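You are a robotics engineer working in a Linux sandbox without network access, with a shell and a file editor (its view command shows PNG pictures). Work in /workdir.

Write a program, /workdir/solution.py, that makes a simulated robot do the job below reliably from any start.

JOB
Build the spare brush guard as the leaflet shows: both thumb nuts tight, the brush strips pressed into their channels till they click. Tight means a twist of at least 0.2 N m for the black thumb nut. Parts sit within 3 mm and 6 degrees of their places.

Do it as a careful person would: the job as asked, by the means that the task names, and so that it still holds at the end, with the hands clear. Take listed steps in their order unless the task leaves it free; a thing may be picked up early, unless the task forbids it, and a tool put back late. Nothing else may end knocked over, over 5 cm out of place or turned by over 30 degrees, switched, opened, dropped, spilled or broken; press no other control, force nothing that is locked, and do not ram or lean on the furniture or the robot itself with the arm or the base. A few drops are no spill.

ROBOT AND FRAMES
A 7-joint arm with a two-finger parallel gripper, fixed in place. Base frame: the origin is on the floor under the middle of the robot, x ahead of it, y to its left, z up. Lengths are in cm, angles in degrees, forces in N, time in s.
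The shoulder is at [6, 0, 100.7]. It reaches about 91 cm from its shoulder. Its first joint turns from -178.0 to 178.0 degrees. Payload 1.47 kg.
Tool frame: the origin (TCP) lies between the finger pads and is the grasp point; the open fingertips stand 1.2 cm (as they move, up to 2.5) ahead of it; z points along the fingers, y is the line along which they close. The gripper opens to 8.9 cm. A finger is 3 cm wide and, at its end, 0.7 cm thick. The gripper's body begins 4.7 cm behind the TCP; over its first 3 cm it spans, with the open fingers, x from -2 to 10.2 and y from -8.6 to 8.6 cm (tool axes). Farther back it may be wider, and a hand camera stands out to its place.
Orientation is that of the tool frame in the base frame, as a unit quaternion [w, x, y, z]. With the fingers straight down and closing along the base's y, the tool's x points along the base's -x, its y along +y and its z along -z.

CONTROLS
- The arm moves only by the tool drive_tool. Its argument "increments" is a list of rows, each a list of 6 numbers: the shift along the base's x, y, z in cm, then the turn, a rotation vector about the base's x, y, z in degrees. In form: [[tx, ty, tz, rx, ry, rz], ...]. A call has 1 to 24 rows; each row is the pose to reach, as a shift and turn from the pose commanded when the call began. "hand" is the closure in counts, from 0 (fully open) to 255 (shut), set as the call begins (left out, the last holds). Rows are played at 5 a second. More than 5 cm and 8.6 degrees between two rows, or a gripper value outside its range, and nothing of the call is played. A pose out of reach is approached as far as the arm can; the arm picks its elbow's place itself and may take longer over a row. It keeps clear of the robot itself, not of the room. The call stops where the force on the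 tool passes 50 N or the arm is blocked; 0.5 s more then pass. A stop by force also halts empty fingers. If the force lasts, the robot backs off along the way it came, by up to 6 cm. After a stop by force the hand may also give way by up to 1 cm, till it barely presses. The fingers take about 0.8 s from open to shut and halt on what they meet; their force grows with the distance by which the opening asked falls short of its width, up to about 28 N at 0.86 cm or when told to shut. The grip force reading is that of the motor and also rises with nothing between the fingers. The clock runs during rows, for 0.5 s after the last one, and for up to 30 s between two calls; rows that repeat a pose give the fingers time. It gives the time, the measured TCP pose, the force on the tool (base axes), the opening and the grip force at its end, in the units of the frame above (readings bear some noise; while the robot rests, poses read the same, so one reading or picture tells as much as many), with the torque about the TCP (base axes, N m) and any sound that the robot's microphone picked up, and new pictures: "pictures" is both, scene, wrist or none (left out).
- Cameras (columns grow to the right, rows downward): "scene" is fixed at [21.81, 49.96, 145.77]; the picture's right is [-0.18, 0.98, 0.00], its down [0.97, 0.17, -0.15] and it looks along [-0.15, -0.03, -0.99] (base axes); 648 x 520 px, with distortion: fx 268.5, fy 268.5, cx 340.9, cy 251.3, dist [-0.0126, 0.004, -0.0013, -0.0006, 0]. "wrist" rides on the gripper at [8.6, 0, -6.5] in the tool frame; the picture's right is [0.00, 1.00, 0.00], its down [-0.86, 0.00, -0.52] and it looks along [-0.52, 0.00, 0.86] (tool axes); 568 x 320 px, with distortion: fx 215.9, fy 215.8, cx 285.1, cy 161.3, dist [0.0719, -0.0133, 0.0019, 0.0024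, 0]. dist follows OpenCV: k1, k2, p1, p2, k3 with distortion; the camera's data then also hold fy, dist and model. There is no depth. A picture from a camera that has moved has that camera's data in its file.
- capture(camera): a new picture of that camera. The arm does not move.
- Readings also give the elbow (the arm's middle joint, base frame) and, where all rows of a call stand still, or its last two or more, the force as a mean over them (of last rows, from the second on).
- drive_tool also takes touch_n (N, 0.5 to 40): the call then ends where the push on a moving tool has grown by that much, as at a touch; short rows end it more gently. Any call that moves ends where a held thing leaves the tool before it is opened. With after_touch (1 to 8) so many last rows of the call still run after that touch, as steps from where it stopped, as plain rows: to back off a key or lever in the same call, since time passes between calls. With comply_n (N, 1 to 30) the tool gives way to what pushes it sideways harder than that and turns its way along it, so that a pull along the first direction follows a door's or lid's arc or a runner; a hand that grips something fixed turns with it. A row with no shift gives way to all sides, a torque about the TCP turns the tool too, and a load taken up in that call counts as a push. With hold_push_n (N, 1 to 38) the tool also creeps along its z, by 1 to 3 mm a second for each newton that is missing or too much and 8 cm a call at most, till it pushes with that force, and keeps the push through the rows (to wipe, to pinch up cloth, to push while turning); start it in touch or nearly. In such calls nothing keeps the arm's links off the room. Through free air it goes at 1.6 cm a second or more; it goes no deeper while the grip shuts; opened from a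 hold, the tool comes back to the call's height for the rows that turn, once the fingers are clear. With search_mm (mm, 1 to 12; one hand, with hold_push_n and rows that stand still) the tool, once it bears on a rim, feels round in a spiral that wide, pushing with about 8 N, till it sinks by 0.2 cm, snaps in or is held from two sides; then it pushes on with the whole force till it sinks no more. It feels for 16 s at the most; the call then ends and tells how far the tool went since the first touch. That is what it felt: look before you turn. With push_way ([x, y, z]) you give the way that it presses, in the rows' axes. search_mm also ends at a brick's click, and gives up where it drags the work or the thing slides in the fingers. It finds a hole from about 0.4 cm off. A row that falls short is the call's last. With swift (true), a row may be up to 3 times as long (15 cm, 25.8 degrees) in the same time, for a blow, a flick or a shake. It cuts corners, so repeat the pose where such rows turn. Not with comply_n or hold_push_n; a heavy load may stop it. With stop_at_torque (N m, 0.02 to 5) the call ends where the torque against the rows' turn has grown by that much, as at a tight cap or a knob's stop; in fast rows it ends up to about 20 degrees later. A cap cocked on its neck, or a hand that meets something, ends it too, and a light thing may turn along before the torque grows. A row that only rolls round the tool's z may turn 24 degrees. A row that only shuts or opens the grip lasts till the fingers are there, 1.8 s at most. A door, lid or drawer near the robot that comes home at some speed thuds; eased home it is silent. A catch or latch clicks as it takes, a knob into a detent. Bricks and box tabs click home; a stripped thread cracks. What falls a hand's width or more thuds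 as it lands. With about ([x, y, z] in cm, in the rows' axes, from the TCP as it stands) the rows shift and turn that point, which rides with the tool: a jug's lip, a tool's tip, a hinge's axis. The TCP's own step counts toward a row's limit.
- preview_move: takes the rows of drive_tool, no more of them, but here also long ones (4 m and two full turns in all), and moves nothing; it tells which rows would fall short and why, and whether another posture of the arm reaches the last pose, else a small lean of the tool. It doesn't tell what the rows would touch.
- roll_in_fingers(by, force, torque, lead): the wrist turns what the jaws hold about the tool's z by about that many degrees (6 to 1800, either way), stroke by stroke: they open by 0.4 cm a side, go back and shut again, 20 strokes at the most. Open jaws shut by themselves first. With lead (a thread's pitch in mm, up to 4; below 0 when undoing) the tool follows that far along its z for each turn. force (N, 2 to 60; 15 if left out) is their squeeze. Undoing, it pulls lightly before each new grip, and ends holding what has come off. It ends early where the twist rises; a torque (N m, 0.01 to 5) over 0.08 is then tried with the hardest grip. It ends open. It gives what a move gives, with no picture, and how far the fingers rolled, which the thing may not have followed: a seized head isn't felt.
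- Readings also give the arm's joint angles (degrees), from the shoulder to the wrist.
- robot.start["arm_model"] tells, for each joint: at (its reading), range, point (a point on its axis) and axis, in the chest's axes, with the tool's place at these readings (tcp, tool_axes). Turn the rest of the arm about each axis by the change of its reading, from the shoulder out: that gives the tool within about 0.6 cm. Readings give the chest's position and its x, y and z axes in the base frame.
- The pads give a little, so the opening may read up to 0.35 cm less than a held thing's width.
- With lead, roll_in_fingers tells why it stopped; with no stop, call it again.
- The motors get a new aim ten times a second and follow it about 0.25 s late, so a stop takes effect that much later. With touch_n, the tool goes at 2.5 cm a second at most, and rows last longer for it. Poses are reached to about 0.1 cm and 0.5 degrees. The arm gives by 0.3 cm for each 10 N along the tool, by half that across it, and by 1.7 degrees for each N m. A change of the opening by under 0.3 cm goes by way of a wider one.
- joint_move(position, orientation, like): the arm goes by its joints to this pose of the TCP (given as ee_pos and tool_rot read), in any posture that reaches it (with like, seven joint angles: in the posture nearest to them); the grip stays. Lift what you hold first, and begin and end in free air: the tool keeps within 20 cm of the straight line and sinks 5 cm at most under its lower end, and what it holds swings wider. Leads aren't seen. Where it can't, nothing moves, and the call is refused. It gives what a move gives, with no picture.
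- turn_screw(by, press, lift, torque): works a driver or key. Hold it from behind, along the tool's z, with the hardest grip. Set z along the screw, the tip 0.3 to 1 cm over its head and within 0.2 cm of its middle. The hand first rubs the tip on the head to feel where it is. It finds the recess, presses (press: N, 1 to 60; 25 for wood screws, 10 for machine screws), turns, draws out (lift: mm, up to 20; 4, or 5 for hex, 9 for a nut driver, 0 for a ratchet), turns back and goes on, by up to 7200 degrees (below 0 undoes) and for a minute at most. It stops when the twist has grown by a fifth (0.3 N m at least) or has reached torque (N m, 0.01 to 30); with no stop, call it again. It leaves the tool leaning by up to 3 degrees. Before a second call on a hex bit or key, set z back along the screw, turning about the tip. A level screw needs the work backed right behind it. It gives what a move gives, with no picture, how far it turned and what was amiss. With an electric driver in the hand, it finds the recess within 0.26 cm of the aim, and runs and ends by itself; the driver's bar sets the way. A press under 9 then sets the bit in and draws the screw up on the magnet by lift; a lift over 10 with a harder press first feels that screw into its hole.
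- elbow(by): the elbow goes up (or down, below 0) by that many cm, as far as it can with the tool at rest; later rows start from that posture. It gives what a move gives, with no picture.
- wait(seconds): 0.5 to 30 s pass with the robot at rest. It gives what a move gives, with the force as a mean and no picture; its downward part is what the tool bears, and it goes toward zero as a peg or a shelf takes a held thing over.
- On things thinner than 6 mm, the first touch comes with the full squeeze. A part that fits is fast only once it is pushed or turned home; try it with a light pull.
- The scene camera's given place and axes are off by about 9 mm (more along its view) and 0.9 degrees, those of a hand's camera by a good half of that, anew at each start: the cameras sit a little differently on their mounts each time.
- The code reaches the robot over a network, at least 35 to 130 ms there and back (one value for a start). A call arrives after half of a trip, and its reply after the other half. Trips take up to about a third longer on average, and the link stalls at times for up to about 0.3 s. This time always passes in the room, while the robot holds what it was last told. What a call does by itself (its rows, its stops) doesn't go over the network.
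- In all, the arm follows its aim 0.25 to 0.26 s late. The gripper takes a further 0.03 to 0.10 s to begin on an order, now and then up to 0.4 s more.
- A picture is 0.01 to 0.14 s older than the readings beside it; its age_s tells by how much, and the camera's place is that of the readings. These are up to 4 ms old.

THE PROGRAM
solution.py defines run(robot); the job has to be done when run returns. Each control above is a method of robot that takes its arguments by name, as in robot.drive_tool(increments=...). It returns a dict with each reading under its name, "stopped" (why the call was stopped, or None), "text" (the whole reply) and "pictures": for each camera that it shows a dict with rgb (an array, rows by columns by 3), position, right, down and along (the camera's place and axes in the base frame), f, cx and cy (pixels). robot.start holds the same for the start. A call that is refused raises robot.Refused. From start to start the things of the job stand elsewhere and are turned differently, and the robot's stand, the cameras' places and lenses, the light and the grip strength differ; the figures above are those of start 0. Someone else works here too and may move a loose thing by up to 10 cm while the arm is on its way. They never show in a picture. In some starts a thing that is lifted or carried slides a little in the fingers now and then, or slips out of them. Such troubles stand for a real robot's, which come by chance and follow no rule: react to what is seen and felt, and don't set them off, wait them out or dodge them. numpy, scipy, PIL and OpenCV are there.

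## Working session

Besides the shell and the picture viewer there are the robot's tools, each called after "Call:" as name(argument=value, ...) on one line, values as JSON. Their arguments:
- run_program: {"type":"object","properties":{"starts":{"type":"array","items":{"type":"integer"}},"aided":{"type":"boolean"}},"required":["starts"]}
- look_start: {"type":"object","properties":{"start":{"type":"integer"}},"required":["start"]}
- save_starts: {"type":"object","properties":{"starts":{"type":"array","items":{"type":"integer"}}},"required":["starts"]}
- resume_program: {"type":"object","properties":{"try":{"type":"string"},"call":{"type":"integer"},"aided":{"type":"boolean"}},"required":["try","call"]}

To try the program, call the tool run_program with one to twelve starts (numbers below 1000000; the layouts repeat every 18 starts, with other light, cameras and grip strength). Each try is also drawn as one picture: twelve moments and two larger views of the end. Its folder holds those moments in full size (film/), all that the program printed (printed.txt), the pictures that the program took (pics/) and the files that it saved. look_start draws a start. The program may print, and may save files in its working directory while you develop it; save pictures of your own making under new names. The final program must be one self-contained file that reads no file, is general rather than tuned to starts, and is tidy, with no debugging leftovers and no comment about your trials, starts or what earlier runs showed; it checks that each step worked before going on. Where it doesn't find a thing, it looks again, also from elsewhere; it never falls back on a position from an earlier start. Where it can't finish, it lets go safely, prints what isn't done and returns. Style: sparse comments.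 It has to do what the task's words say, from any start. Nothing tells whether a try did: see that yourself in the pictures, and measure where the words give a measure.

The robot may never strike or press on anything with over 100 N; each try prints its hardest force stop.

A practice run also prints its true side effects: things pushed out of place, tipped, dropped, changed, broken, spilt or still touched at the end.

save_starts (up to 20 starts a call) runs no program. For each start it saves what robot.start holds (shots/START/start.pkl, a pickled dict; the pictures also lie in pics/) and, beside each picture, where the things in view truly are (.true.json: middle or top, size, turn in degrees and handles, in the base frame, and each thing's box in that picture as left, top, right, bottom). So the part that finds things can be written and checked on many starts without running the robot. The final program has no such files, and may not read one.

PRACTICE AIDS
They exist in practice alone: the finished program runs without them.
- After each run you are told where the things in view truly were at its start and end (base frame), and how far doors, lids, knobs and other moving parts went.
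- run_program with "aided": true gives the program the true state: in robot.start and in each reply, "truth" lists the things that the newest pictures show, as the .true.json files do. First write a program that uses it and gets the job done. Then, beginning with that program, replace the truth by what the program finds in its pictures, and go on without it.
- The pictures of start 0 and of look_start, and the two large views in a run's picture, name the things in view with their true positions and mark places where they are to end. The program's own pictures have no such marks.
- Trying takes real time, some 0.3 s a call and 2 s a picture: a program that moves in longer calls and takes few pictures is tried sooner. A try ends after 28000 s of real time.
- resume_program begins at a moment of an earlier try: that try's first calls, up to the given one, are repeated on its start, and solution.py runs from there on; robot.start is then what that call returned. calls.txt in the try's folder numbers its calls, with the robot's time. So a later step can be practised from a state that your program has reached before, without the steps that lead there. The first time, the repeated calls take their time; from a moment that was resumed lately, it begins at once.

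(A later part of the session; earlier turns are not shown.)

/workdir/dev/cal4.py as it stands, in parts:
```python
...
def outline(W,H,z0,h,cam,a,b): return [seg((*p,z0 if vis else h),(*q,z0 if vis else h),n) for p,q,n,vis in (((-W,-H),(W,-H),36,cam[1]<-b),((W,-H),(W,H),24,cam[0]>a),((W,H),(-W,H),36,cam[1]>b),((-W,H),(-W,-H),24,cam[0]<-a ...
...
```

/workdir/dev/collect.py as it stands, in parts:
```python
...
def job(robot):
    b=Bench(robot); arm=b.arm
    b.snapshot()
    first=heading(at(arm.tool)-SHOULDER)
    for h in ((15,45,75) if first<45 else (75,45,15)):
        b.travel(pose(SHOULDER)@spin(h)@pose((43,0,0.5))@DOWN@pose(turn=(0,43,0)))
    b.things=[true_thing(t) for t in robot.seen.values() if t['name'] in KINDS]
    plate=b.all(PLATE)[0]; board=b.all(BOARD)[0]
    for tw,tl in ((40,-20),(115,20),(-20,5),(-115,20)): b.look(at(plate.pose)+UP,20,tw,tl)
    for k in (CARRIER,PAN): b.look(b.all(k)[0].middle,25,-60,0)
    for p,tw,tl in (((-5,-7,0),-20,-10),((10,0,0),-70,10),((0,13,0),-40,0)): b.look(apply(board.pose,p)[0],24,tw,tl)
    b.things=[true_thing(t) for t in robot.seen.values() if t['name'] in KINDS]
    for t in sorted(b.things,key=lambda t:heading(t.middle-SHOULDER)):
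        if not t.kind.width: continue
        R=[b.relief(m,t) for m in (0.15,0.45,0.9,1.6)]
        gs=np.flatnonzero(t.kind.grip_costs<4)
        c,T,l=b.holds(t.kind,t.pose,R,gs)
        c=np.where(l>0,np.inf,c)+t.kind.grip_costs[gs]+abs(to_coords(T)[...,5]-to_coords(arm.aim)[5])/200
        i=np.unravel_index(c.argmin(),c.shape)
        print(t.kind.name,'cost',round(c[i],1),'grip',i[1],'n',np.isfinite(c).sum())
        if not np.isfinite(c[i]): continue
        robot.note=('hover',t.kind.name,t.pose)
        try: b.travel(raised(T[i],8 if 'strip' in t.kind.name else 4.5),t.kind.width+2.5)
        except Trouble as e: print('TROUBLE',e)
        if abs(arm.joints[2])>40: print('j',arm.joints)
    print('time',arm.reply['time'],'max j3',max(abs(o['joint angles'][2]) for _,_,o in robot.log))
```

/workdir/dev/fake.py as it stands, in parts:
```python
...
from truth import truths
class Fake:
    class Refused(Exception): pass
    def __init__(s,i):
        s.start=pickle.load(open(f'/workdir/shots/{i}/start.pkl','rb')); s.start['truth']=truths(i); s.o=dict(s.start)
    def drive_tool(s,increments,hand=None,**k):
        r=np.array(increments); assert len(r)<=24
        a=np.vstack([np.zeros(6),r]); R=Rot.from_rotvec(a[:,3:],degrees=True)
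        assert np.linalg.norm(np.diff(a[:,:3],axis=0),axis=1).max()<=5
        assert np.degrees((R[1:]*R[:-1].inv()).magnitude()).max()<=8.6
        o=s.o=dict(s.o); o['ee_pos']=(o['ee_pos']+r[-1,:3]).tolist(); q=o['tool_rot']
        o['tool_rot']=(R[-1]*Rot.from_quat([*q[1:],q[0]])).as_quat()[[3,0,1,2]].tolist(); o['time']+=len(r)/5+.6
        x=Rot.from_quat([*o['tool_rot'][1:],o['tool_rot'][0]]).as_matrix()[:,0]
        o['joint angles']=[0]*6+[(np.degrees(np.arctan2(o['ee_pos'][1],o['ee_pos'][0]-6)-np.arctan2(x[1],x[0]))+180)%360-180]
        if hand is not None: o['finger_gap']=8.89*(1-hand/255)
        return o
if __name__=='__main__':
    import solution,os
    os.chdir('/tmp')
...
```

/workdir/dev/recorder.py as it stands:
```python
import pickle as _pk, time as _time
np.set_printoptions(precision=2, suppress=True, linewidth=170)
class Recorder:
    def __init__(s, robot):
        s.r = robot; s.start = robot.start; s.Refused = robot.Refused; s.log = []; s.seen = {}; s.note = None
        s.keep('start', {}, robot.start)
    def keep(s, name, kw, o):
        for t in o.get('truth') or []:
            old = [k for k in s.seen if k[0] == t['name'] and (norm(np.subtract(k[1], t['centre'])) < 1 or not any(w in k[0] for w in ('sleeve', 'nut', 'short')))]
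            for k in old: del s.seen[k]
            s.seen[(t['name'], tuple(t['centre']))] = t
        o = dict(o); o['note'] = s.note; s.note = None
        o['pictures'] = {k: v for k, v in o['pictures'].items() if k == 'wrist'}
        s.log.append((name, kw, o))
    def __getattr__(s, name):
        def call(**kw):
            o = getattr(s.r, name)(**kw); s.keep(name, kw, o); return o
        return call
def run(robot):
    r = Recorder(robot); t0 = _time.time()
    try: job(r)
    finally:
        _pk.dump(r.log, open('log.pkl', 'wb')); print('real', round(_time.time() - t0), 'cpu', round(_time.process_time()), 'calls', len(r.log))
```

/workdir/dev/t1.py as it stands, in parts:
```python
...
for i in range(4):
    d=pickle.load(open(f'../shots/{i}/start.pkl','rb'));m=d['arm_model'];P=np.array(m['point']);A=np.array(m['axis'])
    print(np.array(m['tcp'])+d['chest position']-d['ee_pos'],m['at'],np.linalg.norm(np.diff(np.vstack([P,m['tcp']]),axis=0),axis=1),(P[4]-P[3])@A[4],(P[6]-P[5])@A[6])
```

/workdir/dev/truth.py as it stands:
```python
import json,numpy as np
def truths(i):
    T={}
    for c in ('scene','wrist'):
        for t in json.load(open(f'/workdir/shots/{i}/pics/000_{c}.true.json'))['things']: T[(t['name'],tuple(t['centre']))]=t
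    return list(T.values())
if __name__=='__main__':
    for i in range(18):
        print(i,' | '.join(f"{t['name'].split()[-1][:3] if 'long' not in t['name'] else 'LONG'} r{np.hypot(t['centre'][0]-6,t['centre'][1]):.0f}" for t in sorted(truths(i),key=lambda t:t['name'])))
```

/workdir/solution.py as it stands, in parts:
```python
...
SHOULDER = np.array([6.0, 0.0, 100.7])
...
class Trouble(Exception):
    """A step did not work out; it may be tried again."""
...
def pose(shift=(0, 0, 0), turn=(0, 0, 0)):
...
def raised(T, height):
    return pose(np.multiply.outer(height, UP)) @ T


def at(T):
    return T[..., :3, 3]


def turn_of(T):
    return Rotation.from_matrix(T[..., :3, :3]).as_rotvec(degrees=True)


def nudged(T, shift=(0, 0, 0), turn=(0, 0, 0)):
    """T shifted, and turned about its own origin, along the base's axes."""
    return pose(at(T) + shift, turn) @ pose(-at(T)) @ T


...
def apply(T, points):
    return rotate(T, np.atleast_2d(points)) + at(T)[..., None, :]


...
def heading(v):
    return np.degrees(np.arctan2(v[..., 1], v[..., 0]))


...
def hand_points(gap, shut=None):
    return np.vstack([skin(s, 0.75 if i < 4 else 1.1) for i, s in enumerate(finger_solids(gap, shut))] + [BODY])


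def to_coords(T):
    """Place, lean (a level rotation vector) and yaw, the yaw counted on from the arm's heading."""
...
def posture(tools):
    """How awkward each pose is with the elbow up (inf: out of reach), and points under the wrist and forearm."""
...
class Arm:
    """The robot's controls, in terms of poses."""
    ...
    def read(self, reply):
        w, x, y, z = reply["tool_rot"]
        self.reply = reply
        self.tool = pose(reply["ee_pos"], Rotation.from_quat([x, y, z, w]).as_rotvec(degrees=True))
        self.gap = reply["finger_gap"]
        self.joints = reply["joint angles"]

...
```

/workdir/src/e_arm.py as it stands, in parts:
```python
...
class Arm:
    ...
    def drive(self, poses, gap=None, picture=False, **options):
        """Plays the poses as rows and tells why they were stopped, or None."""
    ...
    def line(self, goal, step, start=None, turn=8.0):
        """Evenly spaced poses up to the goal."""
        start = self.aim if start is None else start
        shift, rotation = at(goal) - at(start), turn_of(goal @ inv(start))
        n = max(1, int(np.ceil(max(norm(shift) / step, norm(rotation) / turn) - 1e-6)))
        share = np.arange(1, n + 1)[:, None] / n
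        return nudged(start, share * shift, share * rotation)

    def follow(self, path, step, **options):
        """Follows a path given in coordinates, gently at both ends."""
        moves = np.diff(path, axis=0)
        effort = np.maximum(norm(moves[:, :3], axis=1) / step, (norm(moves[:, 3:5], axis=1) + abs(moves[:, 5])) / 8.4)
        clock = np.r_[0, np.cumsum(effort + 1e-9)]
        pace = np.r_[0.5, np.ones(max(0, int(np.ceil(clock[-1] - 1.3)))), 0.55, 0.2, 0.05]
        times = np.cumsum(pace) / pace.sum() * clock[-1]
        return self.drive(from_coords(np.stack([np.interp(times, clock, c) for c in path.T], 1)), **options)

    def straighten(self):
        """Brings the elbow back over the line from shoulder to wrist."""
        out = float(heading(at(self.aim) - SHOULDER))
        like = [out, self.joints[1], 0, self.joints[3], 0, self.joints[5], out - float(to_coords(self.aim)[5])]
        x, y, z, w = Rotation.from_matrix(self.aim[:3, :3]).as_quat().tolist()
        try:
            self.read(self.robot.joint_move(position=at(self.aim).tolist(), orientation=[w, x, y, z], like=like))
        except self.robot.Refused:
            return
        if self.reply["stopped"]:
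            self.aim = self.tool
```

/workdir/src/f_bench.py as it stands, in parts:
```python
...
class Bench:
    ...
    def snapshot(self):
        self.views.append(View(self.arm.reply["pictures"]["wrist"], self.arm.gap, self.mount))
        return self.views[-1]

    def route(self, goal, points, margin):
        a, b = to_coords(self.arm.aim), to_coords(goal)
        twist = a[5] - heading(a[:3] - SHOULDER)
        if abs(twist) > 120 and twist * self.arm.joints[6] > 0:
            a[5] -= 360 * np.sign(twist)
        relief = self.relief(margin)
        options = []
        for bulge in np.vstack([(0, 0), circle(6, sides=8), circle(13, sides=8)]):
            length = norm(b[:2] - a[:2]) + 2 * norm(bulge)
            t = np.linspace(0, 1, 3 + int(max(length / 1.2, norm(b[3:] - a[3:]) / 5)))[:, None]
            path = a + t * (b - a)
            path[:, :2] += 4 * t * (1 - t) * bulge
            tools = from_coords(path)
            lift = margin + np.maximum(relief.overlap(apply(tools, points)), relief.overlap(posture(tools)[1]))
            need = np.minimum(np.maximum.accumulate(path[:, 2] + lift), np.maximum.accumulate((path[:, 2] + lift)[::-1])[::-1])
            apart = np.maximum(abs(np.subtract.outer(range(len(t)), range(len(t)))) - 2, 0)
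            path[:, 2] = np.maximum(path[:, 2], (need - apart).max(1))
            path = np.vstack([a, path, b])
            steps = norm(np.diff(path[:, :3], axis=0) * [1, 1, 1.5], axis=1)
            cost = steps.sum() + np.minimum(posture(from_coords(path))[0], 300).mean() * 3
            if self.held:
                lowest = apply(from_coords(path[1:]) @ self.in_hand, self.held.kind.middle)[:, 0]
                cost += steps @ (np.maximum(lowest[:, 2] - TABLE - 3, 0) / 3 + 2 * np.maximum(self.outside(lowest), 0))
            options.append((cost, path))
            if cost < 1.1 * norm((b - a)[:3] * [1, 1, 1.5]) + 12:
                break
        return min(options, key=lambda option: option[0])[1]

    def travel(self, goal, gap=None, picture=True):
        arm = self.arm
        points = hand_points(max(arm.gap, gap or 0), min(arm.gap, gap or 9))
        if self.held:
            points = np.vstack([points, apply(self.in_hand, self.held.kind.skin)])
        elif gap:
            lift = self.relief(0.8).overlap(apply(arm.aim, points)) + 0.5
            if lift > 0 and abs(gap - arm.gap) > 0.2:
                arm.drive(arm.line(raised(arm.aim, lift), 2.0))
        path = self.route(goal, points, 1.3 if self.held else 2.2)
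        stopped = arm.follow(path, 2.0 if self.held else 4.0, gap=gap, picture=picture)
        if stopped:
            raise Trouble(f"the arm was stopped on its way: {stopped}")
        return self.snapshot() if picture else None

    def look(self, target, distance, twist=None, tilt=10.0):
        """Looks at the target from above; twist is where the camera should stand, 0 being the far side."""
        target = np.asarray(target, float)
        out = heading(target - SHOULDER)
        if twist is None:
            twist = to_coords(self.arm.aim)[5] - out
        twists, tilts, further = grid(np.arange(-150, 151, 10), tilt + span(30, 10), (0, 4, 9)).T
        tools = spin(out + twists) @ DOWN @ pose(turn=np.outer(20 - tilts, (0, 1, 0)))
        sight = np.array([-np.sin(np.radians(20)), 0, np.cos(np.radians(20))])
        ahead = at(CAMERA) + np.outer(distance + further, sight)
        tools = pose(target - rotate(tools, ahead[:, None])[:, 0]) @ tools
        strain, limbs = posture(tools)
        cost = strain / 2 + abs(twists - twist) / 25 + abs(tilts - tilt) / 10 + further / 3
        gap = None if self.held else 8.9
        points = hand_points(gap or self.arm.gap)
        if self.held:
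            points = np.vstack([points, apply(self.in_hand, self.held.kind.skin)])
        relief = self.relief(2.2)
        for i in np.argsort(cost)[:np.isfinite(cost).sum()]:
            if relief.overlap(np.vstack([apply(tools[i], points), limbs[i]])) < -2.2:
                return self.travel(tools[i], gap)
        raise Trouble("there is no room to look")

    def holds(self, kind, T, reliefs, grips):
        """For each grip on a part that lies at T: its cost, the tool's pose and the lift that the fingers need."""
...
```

Call:
run_program(starts=[0,2,6,11], aided=true)

```text
start 0: the program ran to its end; ended at 69 s after 23 calls; force stops 0; side effects: none; picture: runs/011_start0/film.png
truly, at the start (base frame, cm): guard foot plate middle [32.1, 41.3, 76.6], turned 9.0 degrees; catch pan middle [9.4, 49.8, 74.8], turned -11.0 degrees; spacer sleeve middle [63.1, 31.5, 75.0], turned -137.0 degrees; spacer sleeve middle [55.4, 9.8, 75.0], turned 133.0 degrees; spacer sleeve middle [62.2, 27.9, 74.9], turned 139.0 degrees; spacer sleeve middle [51.6, 11.5, 75.6], turned -25.0 degrees; brush carrier middle [18.2, 60.3, 74.7], turned -43.0 degrees; black thumb nut middle [32.7, 19.6, 74.8], turned -78.0 degrees; black thumb nut middle [43.2, 27.7, 75.4], turned -121.0 degrees; long brush strip middle [51.0, 32.5, 77.9], turned -133.0 degrees; short brush strip middle [46.3, 29.6, 77.9], turned -43.0 degrees; short brush strip middle [54.3, 22.1, 77.9], turned -43.0 degrees
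truly, at the end (base frame, cm): guard foot plate middle [32.1, 41.3, 76.6], turned 9.0 degrees; catch pan middle [9.4, 49.8, 74.8], turned -11.0 degrees; spacer sleeve middle [63.1, 31.5, 75.0], turned -137.0 degrees; spacer sleeve middle [62.2, 27.9, 74.9], turned 139.0 degrees; spacer sleeve middle [51.6, 11.5, 75.6], turned -25.0 degrees; brush carrier middle [18.2, 60.3, 74.7], turned -43.0 degrees; black thumb nut middle [32.7, 19.6, 74.8], turned -78.0 degrees; black thumb nut middle [43.2, 27.7, 75.4], turned -121.0 degrees; long brush strip middle [51.0, 32.5, 77.9], turned -133.0 degrees; short brush strip middle [54.3, 22.1, 77.9], turned -43.0 degrees; guard leaflet middle [49.2, 54.3, 88.7], turned -44.0 degrees; brush board middle [48.6, 24.0, 74.6], turned -43.0 degrees
truly, parts that move: sample box left back ear turns from 90 (shut) to 0 (open) degrees: 0 at the start, 0 to 0 on the way, 0 at the end; sample box left lid wing turns from 90 (shut) to 0 (open) degrees: 0 at the start, 0 to 0 on the way, 0 at the end
spacer sleeve cost 0.1 grip 0 n 91
j [125.7, -53.9, -103.0, 115.3, -59.9, 65.5, 67.0]
spacer sleeve cost 0.0 grip 0 n 95
j [121.5, -52.0, -98.4, 122.9, -59.9, 64.4, 64.5]
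short brush strip cost 0.3 grip 0 n 2
j [143.7, -47.7, -104.7, 107.5, -50.7, 67.8, 100.4]
spacer sleeve cost 6.6 grip 2 n 4
j [175.1, -66.0, -116.3, 67.5, -58.8, 87.0, 169.4]
spacer sleeve cost 3.1 grip 1 n 18
j [161.5, -69.7, -107.1, 81.2, -61.1, 68.8, 147.5]
long brush strip cost 3.1 grip 0 n 2
j [156.6, -62.0, -96.8, 100.8, -63.3, 78.7, 116.0]
thumb nut cost 0.2 grip 0 n 94
j [116.5, -63.5, -80.4, 150.0, -68.0, 71.8, 118.2]
short brush strip cost 8.9 grip 0 n 2
j [146.9, -59.8, -91.9, 113.9, -62.7, 76.8, 120.0]
thumb nut cost 1.1 grip 0 n 23
j [141.8, -71.6, -88.4, 122.7, -73.6, 81.3, 39.6]
brush carrier cost 0.5 grip 0 n 4
TROUBLE the arm was stopped on its way: out of reach
j [175.3, -72.5, -90.1, 108.6, -73.6, 84.3, 13.0]
catch pan cost 0.1 grip 0 n 3
TROUBLE the arm was stopped on its way: out of reach
j [175.4, -73.4, -89.4, 108.8, -74.3, 85.2, 14.0]
time 68.7 max j3 116.3
real 36 cpu 1 calls 24

start 2: the program crashed; ended at 17 s after 6 calls; force stops 0; side effects: none; picture: runs/011_start2/film.png
truly, at the start (base frame, cm): guard foot plate middle [32.4, 52.3, 76.6], turned -45.0 degrees; catch pan middle [2.3, 63.7, 74.8], turned 140.0 degrees; spacer sleeve middle [13.7, 52.6, 75.0], turned 89.0 degrees; spacer sleeve middle [42.4, 39.7, 75.6], turned 36.0 degrees; spacer sleeve middle [46.6, 49.3, 75.0], turned -116.0 degrees; spacer sleeve middle [62.1, 32.9, 75.6], turned 166.0 degrees; brush carrier middle [16.2, 68.6, 74.7], turned 124.0 degrees; black thumb nut middle [23.0, 45.5, 74.8], turned -101.0 degrees; black thumb nut middle [29.8, 41.0, 74.8], turned 160.0 degrees; long brush strip middle [50.4, 38.9, 77.9], turned -128.0 degrees; short brush strip middle [45.9, 35.6, 77.9], turned -38.0 degrees; short brush strip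 middle [54.6, 28.9, 77.9], turned -38.0 degrees; connector middle [58.3, -3.2, 74.8], turned -57.0 degrees; moulded knob middle [66.5, 4.3, 74.8], turned -5.0 degrees; brush board middle [48.8, 30.3, 74.6], turned -38.0 degrees; sample box left front ear middle [62.8, -14.0, 74.1], turned to -0.0 degrees (shut 90.0, open 0.0)
truly, at the end (base frame, cm): guard foot plate middle [32.4, 52.3, 76.6], turned -45.0 degrees; catch pan middle [2.3, 63.7, 74.8], turned 140.0 degrees; spacer sleeve middle [13.7, 52.6, 75.0], turned 89.0 degrees; spacer sleeve middle [42.4, 39.7, 75.6], turned 36.0 degrees; spacer sleeve middle [46.6, 49.3, 75.0], turned -116.0 degrees; brush carrier middle [16.2, 68.6, 74.7], turned 124.0 degrees; black thumb nut middle [23.0, 45.5, 74.8], turned -101.0 degrees; black thumb nut middle [29.8, 41.0, 74.8], turned 160.0 degrees; long brush strip middle [50.4, 38.9, 77.9], turned -128.0 degrees; short brush strip middle [45.9, 35.6, 77.9], turned -38.0 degrees; guard leaflet middle [46.6, 63.5, 88.7], turned -46.0 degrees; brush board middle [48.8, 30.3, 74.6], turned -38.0 degrees
truly, parts that move: sample box left front ear turns from 90 (shut) to 0 (open) degrees: -0 at the start, -0 to -0 on the way, -0 at the end; sample box left side turns from 90 (shut) to 0 (open) degrees: 0 at the start, 0 to 0 on the way, 0 at the end
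real 9 cpu 1 calls 7
Traceback (most recent call last):
  File "solution.py", line 587, in run
    try: job(r)
         ~~~^^^
  File "solution.py", line 549, in job
    for tw,tl in ((40,-20),(115,20),(-20,5),(-115,20)): b.look(at(plate.pose)+UP,20,tw,tl)
                                                        ~~~~~~^^^^^^^^^^^^^^^^^^^^^^^^^^^^
  File "solution.py", line 518, in look
    return self.travel(tools[i], gap)
           ~~~~~~~~~~~^^^^^^^^^^^^^^^
  File "solution.py", line 495, in travel
    raise Trouble(f"the arm was stopped on its way: {stopped}")
<run_path>.Trouble: the arm was stopped on its way: out of reach

start 6: the program ran to its end; ended at 68 s after 24 calls; force stops 0; side effects: none; picture: runs/011_start6/film.png
truly, at the start (base frame, cm): guard foot plate middle [33.8, 35.7, 76.6], turned 61.0 degrees; catch pan middle [12.2, 36.8, 74.8], turned 141.0 degrees; spacer sleeve middle [52.6, -2.1, 75.0], turned -75.0 degrees; spacer sleeve middle [42.4, 27.1, 75.0], turned -130.0 degrees; spacer sleeve middle [63.6, 16.6, 75.0], turned -90.0 degrees; spacer sleeve middle [19.7, 30.1, 75.0], turned -91.0 degrees; brush carrier middle [15.9, 52.7, 74.7], turned 119.0 degrees; black thumb nut middle [31.5, 13.5, 75.3], turned -134.0 degrees; black thumb nut middle [72.5, 16.9, 74.8], turned 1.0 degrees; long brush strip middle [50.7, 20.6, 77.9], turned -135.0 degrees; short brush strip middle [46.0, 17.9, 77.9], turned -45.0 degrees; short brush strip middle [53.8, 10.2, 77.9], turned -45.0 degrees; brush board middle [48.1, 12.2, 74.6], turned -45.0 degrees; moulded knob middle [70.0, -13.4, 74.8], turned -5.0 degrees; connector middle [61.9, -20.8, 74.8], turned -57.0 degrees
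truly, at the end (base frame, cm): guard foot plate middle [33.8, 35.7, 76.6], turned 61.0 degrees; catch pan middle [12.2, 36.8, 74.8], turned 141.0 degrees; spacer sleeve middle [52.6, -2.1, 75.0], turned -75.0 degrees; spacer sleeve middle [42.4, 27.1, 75.0], turned -130.0 degrees; spacer sleeve middle [63.6, 16.6, 75.0], turned -90.0 degrees; spacer sleeve middle [19.7, 30.1, 75.0], turned -91.0 degrees; brush carrier middle [15.9, 52.7, 74.7], turned 119.0 degrees; black thumb nut middle [31.5, 13.5, 75.3], turned -134.0 degrees; black thumb nut middle [72.5, 16.9, 74.8], turned 1.0 degrees; long brush strip middle [50.7, 20.6, 77.9], turned -135.0 degrees; short brush strip middle [46.0, 17.9, 77.9], turned -45.0 degrees; short brush strip middle [53.8, 10.2, 77.9], turned -45.0 degrees; guard leaflet middle [49.4, 46.6, 88.7], turned -45.0 degrees; brush board middle [48.1, 12.2, 74.6], turned -45.0 degrees
truly, parts that move: sample box left lid wing turns from 90 (shut) to 0 (open) degrees: 0 at the start, 0 to 0 on the way, 0 at the end
spacer sleeve cost 0.1 grip 0 n 53
j [106.0, -46.9, -101.9, 124.1, -56.1, 59.5, 65.9]
short brush strip cost 0.1 grip 0 n 2
j [122.7, -41.4, -100.9, 117.9, -47.0, 62.7, 89.6]
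thumb nut cost 0.1 grip 0 n 79
j [167.6, -67.4, -122.6, 57.8, -52.9, 77.6, 78.5]
spacer sleeve cost 0.1 grip 0 n 93
j [150.6, -55.7, -116.9, 91.3, -53.1, 67.3, 90.7]
short brush strip cost 8.8 grip 0 n 2
j [121.8, -36.9, -91.8, 129.5, -44.9, 58.5, 101.9]
long brush strip cost 8.8 grip 0 n 2
j [136.8, -40.5, -102.4, 117.4, -46.1, 61.8, 101.8]
thumb nut cost 0.1 grip 0 n 53
j [91.8, -46.2, -70.6, 159.8, -55.9, 55.4, 97.9]
spacer sleeve cost 0.1 grip 0 n 58
j [143.8, -39.4, -103.4, 127.9, -50.1, 53.7, 97.1]
spacer sleeve cost 0.2 grip 0 n 94
j [137.8, -35.7, -76.8, 153.0, -49.4, 48.4, 102.9]
brush carrier cost 0.6 grip 1 n 4
catch pan cost 0.3 grip 0 n 5
time 68.2 max j3 122.6
real 35 cpu 1 calls 25

start 11: the program crashed; ended at 27 s after 9 calls; force stops 0; side effects: none; picture: runs/011_start11/film.png
truly, at the start (base frame, cm): guard foot plate middle [42.2, 43.1, 76.6], turned -173.0 degrees; catch pan middle [20.8, 61.5, 74.8], turned 46.0 degrees; spacer sleeve middle [53.2, 52.2, 75.0], turned -152.0 degrees; spacer sleeve middle [50.9, 32.3, 75.0], turned 143.0 degrees; spacer sleeve middle [66.5, 19.1, 75.6], turned -127.0 degrees; spacer sleeve middle [49.3, 22.9, 75.0], turned 60.0 degrees; brush carrier middle [32.3, 65.8, 74.7], turned 124.0 degrees; black thumb nut middle [69.2, 14.1, 74.8], turned 128.0 degrees; black thumb nut middle [64.6, 44.4, 74.8], turned 55.0 degrees; long brush strip middle [66.3, 35.9, 77.9], turned -135.0 degrees; short brush strip middle [61.5, 33.2, 77.9], turned -45.0 degrees; short brush strip middle [69.3, 25.5, 77.9], turned -45.0 degrees; brush board middle [63.6, 27.6, 74.6], turned -45.0 degrees; guard leaflet middle [61.0, 62.9, 88.7], turned -45.0 degrees
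truly, at the end (base frame, cm): guard foot plate middle [42.2, 43.1, 76.6], turned -173.0 degrees; catch pan middle [20.8, 61.5, 74.8], turned 46.0 degrees; spacer sleeve middle [53.2, 52.2, 75.0], turned -152.0 degrees; spacer sleeve middle [50.9, 32.3, 75.0], turned 143.0 degrees; spacer sleeve middle [66.5, 19.1, 75.6], turned -127.0 degrees; spacer sleeve middle [49.3, 22.9, 75.0], turned 60.0 degrees; brush carrier middle [32.3, 65.8, 74.7], turned 124.0 degrees; black thumb nut middle [69.2, 14.1, 74.8], turned 128.0 degrees; long brush strip middle [66.3, 35.9, 77.9], turned -135.0 degrees; short brush strip middle [61.5, 33.2, 77.9], turned -45.0 degrees; short brush strip middle [69.3, 25.5, 77.9], turned -45.0 degrees; guard leaflet middle [61.0, 62.9, 88.7], turned -45.0 degrees; brush board middle [63.6, 27.6, 74.6], turned -45.0 degrees
real 14 cpu 0 calls 10
Traceback (most recent call last):
  File "solution.py", line 587, in run
    try: job(r)
         ~~~^^^
  File "solution.py", line 550, in job
    for k in (CARRIER,PAN): b.look(b.all(k)[0].middle,25,-60,0)
                            ~~~~~~^^^^^^^^^^^^^^^^^^^^^^^^^^^^^
  File "solution.py", line 518, in look
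    return self.travel(tools[i], gap)
           ~~~~~~~~~~~^^^^^^^^^^^^^^^
  File "solution.py", line 495, in travel
    raise Trouble(f"the arm was stopped on its way: {stopped}")
<run_path>.Trouble: the arm was stopped on its way: out of reach
```

```bash
cd /workdir; python - <<'E'
import pickle,numpy as np
import solution as S
for i in (0,11):
    L=pickle.load(open(f'runs/011_start{i}/log.pkl','rb'))
    for n,kw,o in L:
        a=S.Arm.__new__(S.Arm); a.read(o)
        print(len(kw.get('increments',[])),S.to_coords(a.tool).round(0),o['joint angles'],o['elbow'])
    print()
E
```

```text
0 [  0.  43. 104.   0.  -0. 180.] [97.3, -8.0, 0.4, 114.0, 0.0, 74.0, -82.3] [5.6, 1.13, 130.54]
21 [ 17.  41. 101.  41. -11.  75.] [73.1, -33.1, 2.5, 159.2, 3.8, 11.2, -2.8] [2.61, -11.02, 128.03]
9 [ 36.  30. 101.  30. -30.  45.] [45.9, -32.8, -1.4, 159.3, -1.8, 10.6, 1.2] [-2.18, -8.25, 128.34]
9 [ 48.  11. 101.  11. -42.  15.] [18.1, -33.0, -4.2, 159.2, -7.9, 10.8, 5.9] [-4.94, -3.95, 128.09]
20 [33. 32. 83. 40.  5. 98.] [126.1, -35.5, -91.5, 155.4, 12.9, 7.0, -81.3] [20.82, -10.64, 124.55]
16 [ 34.  41.  87.   0.   0. 168.] [171.4, -29.7, -109.1, 117.6, -33.7, 56.9, -88.2] [22.67, 2.49, 124.9]
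20 [ 28.  38.  86.   9. -12.  38.] [126.8, -8.0, -66.3, 143.3, -27.9, 28.6, 45.4] [11.01, 1.26, 130.14]
16 [ 31.  43.  87.   0.   0. -52.] [119.8, 24.5, -65.2, 118.3, 27.9, 54.1, 91.7] [3.08, 14.73, 126.36]
14 [ 13.  58.  91.   6. -19.  18.] [133.3, 31.0, -51.6, 103.0, 6.8, 49.4, 65.0] [-3.22, 15.6, 124.17]
7 [  4.  47.  91.   9. -18.  26.] [152.4, 1.8, -53.5, 128.7, -24.5, 46.7, 89.4] [4.76, 5.83, 129.98]
13 [ 32.  22.  88.   2. -30.   3.] [104.2, -48.9, -54.0, 163.1, -78.9, 62.1, 102.3] [14.63, -18.52, 122.05]
13 [ 54.  20.  90.  -8.  -6. -51.] [139.7, -39.7, -100.4, 111.4, -53.1, 70.4, 110.8] [24.48, -8.68, 122.67]
10 [ 52.  34.  89.  -2. -20.  -7.] [158.9, -43.8, -103.5, 110.0, -68.9, 64.9, 90.0] [27.54, -2.71, 120.99]
10 [ 55.  10.  82.   0.   0. -17.] [125.7, -53.9, -103.0, 115.3, -59.9, 65.5, 67.0] [24.34, -16.85, 117.04]
4 [ 52.  11.  82.   0.  -0. -10.] [121.5, -52.0, -98.4, 122.9, -59.9, 64.4, 64.5] [22.66, -17.42, 117.96]
7 [ 54.  22.  86.  -0.   0. -43.] [143.7, -47.7, -104.7, 107.5, -50.7, 67.8, 100.4] [27.3, -9.19, 119.36]
13 [  62.   28.   82.   -9.    4. -116.] [175.1, -66.0, -116.3, 67.5, -58.8, 87.0, 169.4] [34.03, 2.08, 110.59]
9 [ 63.  31.  82.  10.  -0. -92.] [161.5, -69.7, -107.1, 81.2, -61.1, 68.8, 147.5] [34.12, -4.37, 109.4]
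11 [ 51.  33.  86.   0.  -0. -43.] [156.6, -62.0, -96.8, 100.8, -63.3, 78.7, 116.0] [31.87, -5.5, 113.94]
9 [ 33.  20.  82.   0.   0. -33.] [116.5, -63.5, -80.4, 150.0, -68.0, 71.8, 118.2] [22.31, -20.89, 114.68]
8 [ 46.  30.  86.  -0.  -0. -43.] [146.9, -59.8, -91.9, 113.9, -62.7, 76.8, 120.0] [30.33, -9.62, 115.02]
14 [43. 28. 83.  0. -0. 44.] [141.8, -71.6, -88.4, 122.7, -73.6, 81.3, 39.6] [30.9, -13.18, 110.5]
15 [32. 46. 84.  0. -0. 90.] [175.3, -72.5, -90.1, 108.6, -73.6, 84.3, 13.0] [34.11, 3.0, 109.55]
9 [32. 46. 84.  0. -0. 90.] [175.4, -73.4, -89.4, 108.8, -74.3, 85.2, 14.0] [34.65, 3.12, 109.1]

0 [ 42.  33. 107.   0.  -0. 180.] [40.7, 1.7, 1.9, 98.6, -0.1, 79.6, -137.4] [10.58, 3.93, 129.84]
24 [ 47.  13. 102.  10. -39.  27.] [11.9, -33.1, 6.3, 156.5, 4.0, 16.5, -11.6] [-5.42, -1.77, 128.33]
4 [ 48.  11. 101.  11. -42.  15.] [11.5, -33.2, 4.7, 159.3, 8.6, 10.9, -6.4] [-5.42, -2.17, 128.25]
9 [ 36.  30. 101.  30. -31.  45.] [38.2, -33.0, 9.3, 159.1, 14.8, 10.9, -10.5] [-3.62, -6.51, 128.16]
9 [ 17.  42. 101.  41. -11.  75.] [64.8, -33.6, 13.4, 158.3, 21.6, 12.5, -15.2] [-0.26, -10.4, 128.14]
11 [42. 34. 83. 40. -0. 90.] [143.1, -32.1, -106.8, 140.9, 27.5, 8.8, -88.8] [22.72, -6.07, 124.65]
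16 [ 44.  43.  87.   0.  -0. 160.] [175.3, -48.8, -109.6, 97.6, -48.9, 70.1, -81.7] [29.62, 2.95, 118.69]
20 [ 38.  41.  86.   7. -13.  30.] [166.4, -25.7, -110.1, 125.5, -49.1, 40.8, 58.2] [21.11, 1.53, 126.44]
16 [ 41.  45.  87.   0.  -0. -60.] [175.2, -61.3, -97.5, 96.4, -62.1, 80.2, 147.1] [32.4, 3.1, 114.16]
14 [ 41.  45.  87.   0.  -0. -59.] [175.2, -67.6, -92.3, 95.7, -68.0, 85.5, 148.9] [33.84, 3.14, 111.72]
```

View /workdir/runs/011_start0/film.png

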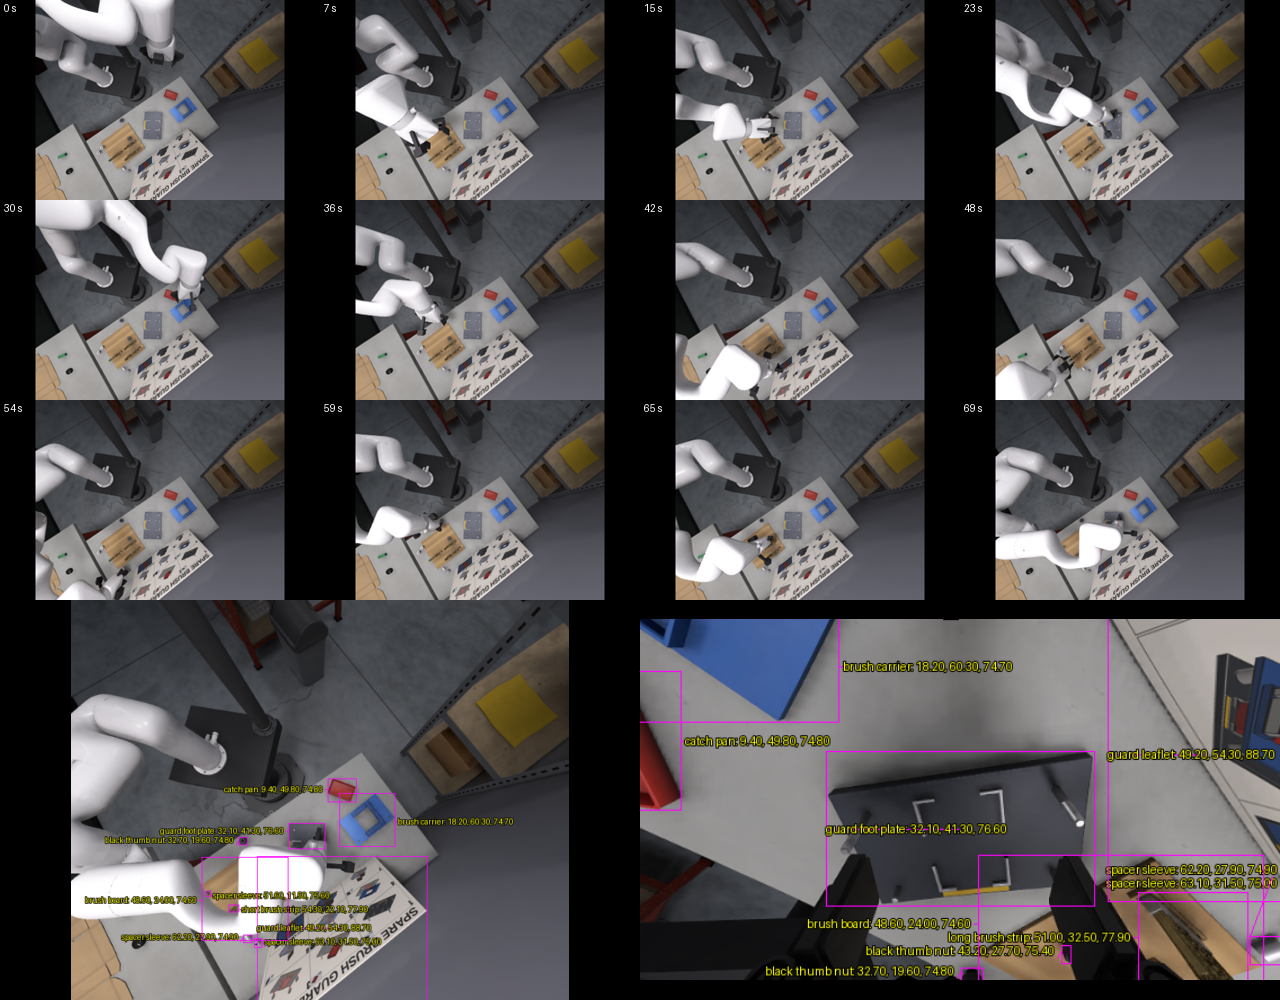

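```bash
cd /workdir; grep -B1 -A1 joint_move runs/010_start1/calls.txt | cut -c1-150 | head -40; cat > dev/ik0.py <<'E'
import pickle,numpy as np,sys
sys.path.insert(0,'/workdir')
import solution as S
from solution import *
def fk(m,q):
    T=np.eye(4); P=[];A=[]
    for p,a,d in zip(m['point'],m['axis'],np.subtract(q,m['at'])):
        p=np.add(p,[0,0,100.7]); P.append(apply(T,p)[0]);A.append(T[:3,:3]@a); T=T@pose(p,np.multiply(a,d))@pose(-p)
    E=pose(np.add(m['tcp'],[0,0,100.7])); E[:3,:3]=np.array(m['tool_axes']).T; E=T@E
    return E,np.vstack([np.cross(A,at(E)-P).T/100,np.array(A).T])
if __name__=='__main__':
  for i in (0,):
    L=pickle.load(open(f'runs/011_start{i}/log.pkl','rb')); m=L[0][2]['arm_model']
    for (_,_,p),(n,kw,o) in list(zip(L,L[1:]))[:16]:
        a=S.Arm.__new__(S.Arm); a.read(p); q=np.array(a.joints); T=fk(m,q)[0]; R=np.vstack([np.zeros(6),kw['increments']])
        for r0,r1 in zip(R,R[1:]):
            for f in (.25,.5,.75,1,1):
                r=r0+f*(r1-r0); G=nudged(T,r[:3],r[3:]); E,J=fk(m,q)
                q=q+np.degrees(np.linalg.pinv(J)@np.r_[(at(G)-at(E))/100,np.radians(turn_of(G@inv(E)))])
        print(np.subtract(o['joint angles'],a.joints).round(0),(q-o['joint angles']).round(1))
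E
python dev/ik0.py
```

```text
1 2.6 s drive_tool
2 3.8 s joint_move
3 5.4 s drive_tool
--
34 41.9 s drive_tool
35 43.4 s joint_move
36 45.0 s drive_tool
--
45 56.4 s drive_tool
46 57.5 s joint_move
47 58.8 s drive_tool
--
67 89.9 s drive_tool
68 91.2 s joint_move
69 92.8 s drive_tool
--
82 108.9 s drive_tool
83 110.1 s joint_move
84 111.3 s drive_tool
--
107 142.4 s drive_tool
108 143.6 s joint_move
109 145.0 s drive_tool
--
166 235.3 s drive_tool
167 236.2 s joint_move
168 237.2 s drive_tool
--
185 272.5 s drive_tool
186 278.1 s joint_move
187 280.2 s drive_tool
188 282.9 s joint_move
189 284.5 s drive_tool
--
221 484.0 s drive_tool
222 485.1 s joint_move
223 486.7 s drive_tool
--
253 679.6 s drive_tool
254 680.9 s joint_move
[-24. -25.   2.  45.   4. -63.  80.] [ 0.3  0.1 -0.4  0.  -0.1 -0.4  0.1]
[-27.   0.  -4.   0.  -6.  -1.   4.] [ 0.1 -0.2 -0.  -0.1 -1.   0.6  0.8]
[-28.  -0.  -3.  -0.  -6.   0.   5.] [ 0.6  0.3 -0.9 -0.1 -0.5 -0.1  0.1]
[108.  -2. -87.  -4.  21.  -4. -87.] [ 0.   0.8  0.8  0.   2.8 -0.1 -1.9]
[ 45.   6. -18. -38. -47.  50.  -7.] [ 6.   6.3 -8.1  0.4  7.9 -3.1 -5.2]
[-45.  22.  43.  26.   6. -28. 134.] [ 45.5  18.3 -43.2   1.3  35.2  -3.4 -25.8]
[ -7.  32.   1. -25.  56.  26.  46.] [-0.4 -0.5  0.8 -0.  -1.  -0.1  1. ]
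[ 14.   6.  14. -15. -21.  -5. -27.] [ 0.6  0.3 -0.9  0.1  1.1 -0.2 -1. ]
[ 19. -29.  -2.  26. -31.  -3.  24.] [ 12.7   1.1 -12.8  -0.1   1.7  -0.   -1.2]
[-48. -51.  -0.  34. -54.  15.  13.] [-0.4 -0.1  0.1  0.1 -0.2 -0.3 -0. ]
[ 35.   9. -46. -52.  26.   8.   8.] [-0.1 -0.7  0.3 -0.2 -0.4  0.5  0.2]
[ 19.  -4.  -3.  -1. -16.  -6. -21.] [-0.3 -0.5  0.6  0.1 -0.6  0.4  0. ]
[-33. -10.   0.   5.   9.   1. -23.] [ 0.2  0.5 -0.4 -0.1  0.6 -0.3 -0. ]
[-4.  2.  5.  8.  0. -1. -2.] [ 0.2 -0.4  0.  -0.3 -0.1  0.5  0.1]
[ 22.   4.  -6. -15.   9.   3.  36.] [-0.3  0.4 -0.   0.5  0.1 -0.5 -0. ]
[ 31. -18. -12. -40.  -8.  19.  69.] [  5.5   7.1 -14.5   0.4  13.   -6.2  -4.3]
```

```bash
cd /workdir; python - <<'E'
s=open('src/e_arm.py').read()
s=s[:s.index("    def straighten")]+'''    def forward(self, joints):
        """The tool's pose for rows of joint angles."""
        model, chest = self.robot.start["arm_model"], self.robot.start["chest position"]
        T = pose(chest)
        for point, axis, angle in zip(model["point"], model["axis"], (joints - np.array(model["at"])).T):
            T = T @ pose(point, np.outer(angle, axis)) @ pose(np.negative(point))
        end = pose(model["tcp"])
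        end[:3, :3] = np.transpose(model["tool_axes"])
        return T @ end

    def joints_for(self, goal):
        """Joint angles that reach the goal with the elbow up."""
        out = heading(at(goal) - SHOULDER)
        rest = np.array([out, 15, 0, 115, 0, 50, out - to_coords(goal)[5]])
        freedom = np.array([1, 1, 0.1, 1, 0.5, 1, 1])
        joints = rest.copy()
        for _ in range(30):
            T = self.forward(joints + np.vstack([np.zeros(7), np.diag(freedom)]))
            jacobian = np.c_[at(T[1:]) - at(T[0]), turn_of(T[1:] @ inv(T[0]))].T
            error = np.r_[at(goal) - at(T[0]), turn_of(goal @ inv(T[0]))]
            pull = 0.3 * (rest - joints) / freedom
            step = pull + np.linalg.pinv(jacobian) @ (error - jacobian @ pull)
            joints += freedom * step / max(1, abs(step).max() / 20)
        return joints

    def swing(self, goal, joints):
        x, y, z, w = Rotation.from_matrix(goal[:3, :3]).as_quat().tolist()
        try:
            self.read(self.robot.joint_move(position=at(goal).tolist(), orientation=[w, x, y, z], like=joints.tolist()))
        except self.robot.Refused:
            return
        self.aim = self.tool if self.reply["stopped"] else goal
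'''
open('src/e_arm.py','w').write(s)
s=open('src/f_bench.py').read()
old=s[s.index("    def travel("):s.index("    def look(")]
new='''    def outline(self, gap=None):
        """Points on the hand, while it goes to this opening, and on what it holds."""
        gap = gap or self.arm.gap
        points = hand_points(max(self.arm.gap, gap), min(self.arm.gap, gap))
        return np.vstack([points, apply(self.in_hand, self.held.kind.skin)]) if self.held else points

    def swing_over(self, goal, points):
        """Goes by the joints to a place over the goal, which also puts the elbow back up."""
        arm, relief = self.arm, self.relief(2.5)
        share = np.linspace(0, 1, 25)[:, None]
        ends = [arm.aim, goal]
        lifts = np.array([max(0, relief.overlap(apply(T, points)) + 2.6) for T in ends])
        for _ in range(4):
            start, end = raised(np.array(ends), lifts)
            if not np.isfinite(posture(end[None])[0][0]):
                return
            if lifts[0] > 0.3:
                if arm.drive(arm.line(start, 3.0)):
                    return
                ends[0], lifts[0] = start, 0
            joints = arm.joints_for(end)
            overlap = relief.overlap(apply(arm.forward(arm.joints + share * (joints - arm.joints)), points)) + 2.0
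            if overlap.max() <= 0:
                return arm.swing(end, joints)
            worst = share[overlap.argmax(), 0]
            lifts += min(overlap.max() + 1, 6) * np.minimum([2 - 2 * worst, 2 * worst], 1)

    def travel(self, goal, gap=None, picture=True):
        arm, points = self.arm, self.outline(gap)
        far = norm(at(goal)[:2] - at(arm.aim)[:2]) > 5 or norm(turn_of(goal @ inv(arm.aim))) > 25
        if far and not self.held:
            self.swing_over(goal, points)
        lift = self.relief(0.8).overlap(apply(arm.aim, points)) + 0.5
        if gap and abs(gap - arm.gap) > 0.2 and lift > 0:
            arm.drive(arm.line(raised(arm.aim, lift), 2.0))
        for _ in range(2):
            path = self.route(goal, points, 1.3 if self.held else 2.0)
            stopped = arm.follow(path, 2.0 if self.held else 4.0, gap=gap, picture=picture)
            if not stopped:
                return self.snapshot() if picture else None
            if stopped != "out of reach":
                break
            self.swing_over(goal, points)
        raise Trouble(f"the arm was stopped on its way: {stopped}")

'''
s=s.replace(old,new)
s=s.replace('''        points = hand_points(gap or self.arm.gap)
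        if self.held:
            points = np.vstack([points, apply(self.in_hand, self.held.kind.skin)])
        relief = self.relief(2.2)
''','''        points, relief = self.outline(gap), self.relief(2.5)
''').replace("< -2.2:","< -2.6:")
s=s.replace('''        relief = self.relief(margin)
        options = []
''','''        if norm(b[:2] - a[:2]) < 0.3 and norm(b[3:] - a[3:]) < 2:
            return np.array([a, b])
        relief = self.relief(margin)
        options = []
''')
open('src/f_bench.py','w').write(s)
s=open('src/e_arm.py').read()
s=s.replace('''        times = np.cumsum(pace) / pace.sum() * clock[-1]
''','''        times = np.cumsum(pace) / pace.sum() * clock[-1] if clock[-1] > 0.05 else clock[-1:]
''')
open('src/e_arm.py','w').write(s)
s=open('dev/fake.py').read()
s=s.replace("""        x=Rot.from_quat([*o['tool_rot'][1:],o['tool_rot'][0]]).as_matrix()[:,0]
        o['joint angles']=[0]*6+[(np.degrees(np.arctan2(o['ee_pos'][1],o['ee_pos'][0]-6)-np.arctan2(x[1],x[0]))+180)%360-180]
""","""        a=solution.Arm(s); a.read(o); o['joint angles']=a.joints_for(a.tool).round(1).tolist()
""").replace("if __name__","""    def joint_move(s,position,orientation,like):
        o=s.o=dict(s.o); o['time']+=.6+abs(np.subtract(like,o['joint angles'])).max()/45; o['ee_pos']=position; o['tool_rot']=orientation; o['joint angles']=like
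        e=np.linalg.norm(solution.Arm(s).forward(np.array([like]))[0,:3,3]-position)
        if e>.1 or abs(like[2])>20: print('IK',e,np.round(like))
        return o
if __name__""").replace("import solution,os","import os").replace("class Fake","import solution\nclass Fake")
open('dev/fake.py','w').write(s)
E
cat src/[a-f]_*.py dev/collect.py dev/recorder.py > solution.py; python dev/fake.py 1 11 3 8| grep -vE "cost"
```

```text
real 1 cpu 1 calls 25
Traceback (most recent call last):
  File "/workdir/dev/fake.py", line 29, in <module>
    for i in map(int,sys.argv[1:]): solution.run(Fake(i))
                                    ~~~~~~~~~~~~^^^^^^^^^
  File "/workdir/solution.py", line 637, in run
    try: job(r)
         ~~~^^^
  File "/workdir/solution.py", line 613, in job
    try: b.travel(raised(T[i],8 if 'strip' in t.kind.name else 4.5),t.kind.width+2.5)
         ~~~~~~~~^^^^^^^^^^^^^^^^^^^^^^^^^^^^^^^^^^^^^^^^^^^^^^^^^^^^^^^^^^^^^^^^^^^^
  File "/workdir/solution.py", line 537, in travel
    self.swing_over(goal, points)
    ~~~~~~~~~~~~~~~^^^^^^^^^^^^^^
  File "/workdir/solution.py", line 531, in swing_over
    lifts += min(overlap.max() + 1, 6) * np.minimum([2 - 2 * worst, 2 * worst], 1)
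numpy._core._exceptions._UFuncOutputCastingError: Cannot cast ufunc 'add' output from dtype('float64') to dtype('int64') with casting rule 'same_kind'
```

```bash
cd /workdir; sed -i 's/\[max(0, relief.overlap(apply(T, points))/[max(0.0, relief.overlap(apply(T, points))/' src/f_bench.py; sed -i "s/^        print(t.kind.name,'cost'/        if c[i]>9: print(t.kind.name,'cost'/" dev/collect.py
cat src/[a-f]_*.py dev/collect.py dev/recorder.py > solution.py; python dev/fake.py 1 11 3 8
```

```text
time 82.38216012766607 max j3 1.6088668540133406
real 1 cpu 2 calls 59
thumb nut cost inf grip 0 n 0
time 73.40319184483583 max j3 1.9
real 1 cpu 3 calls 54
spacer sleeve cost 10.4 grip 2 n 1
long brush strip cost inf grip 0 n 0
time 72.66073041264806 max j3 2.1
real 1 cpu 4 calls 51
time 78.00867951823396 max j3 2.1
real 1 cpu 6 calls 56
```

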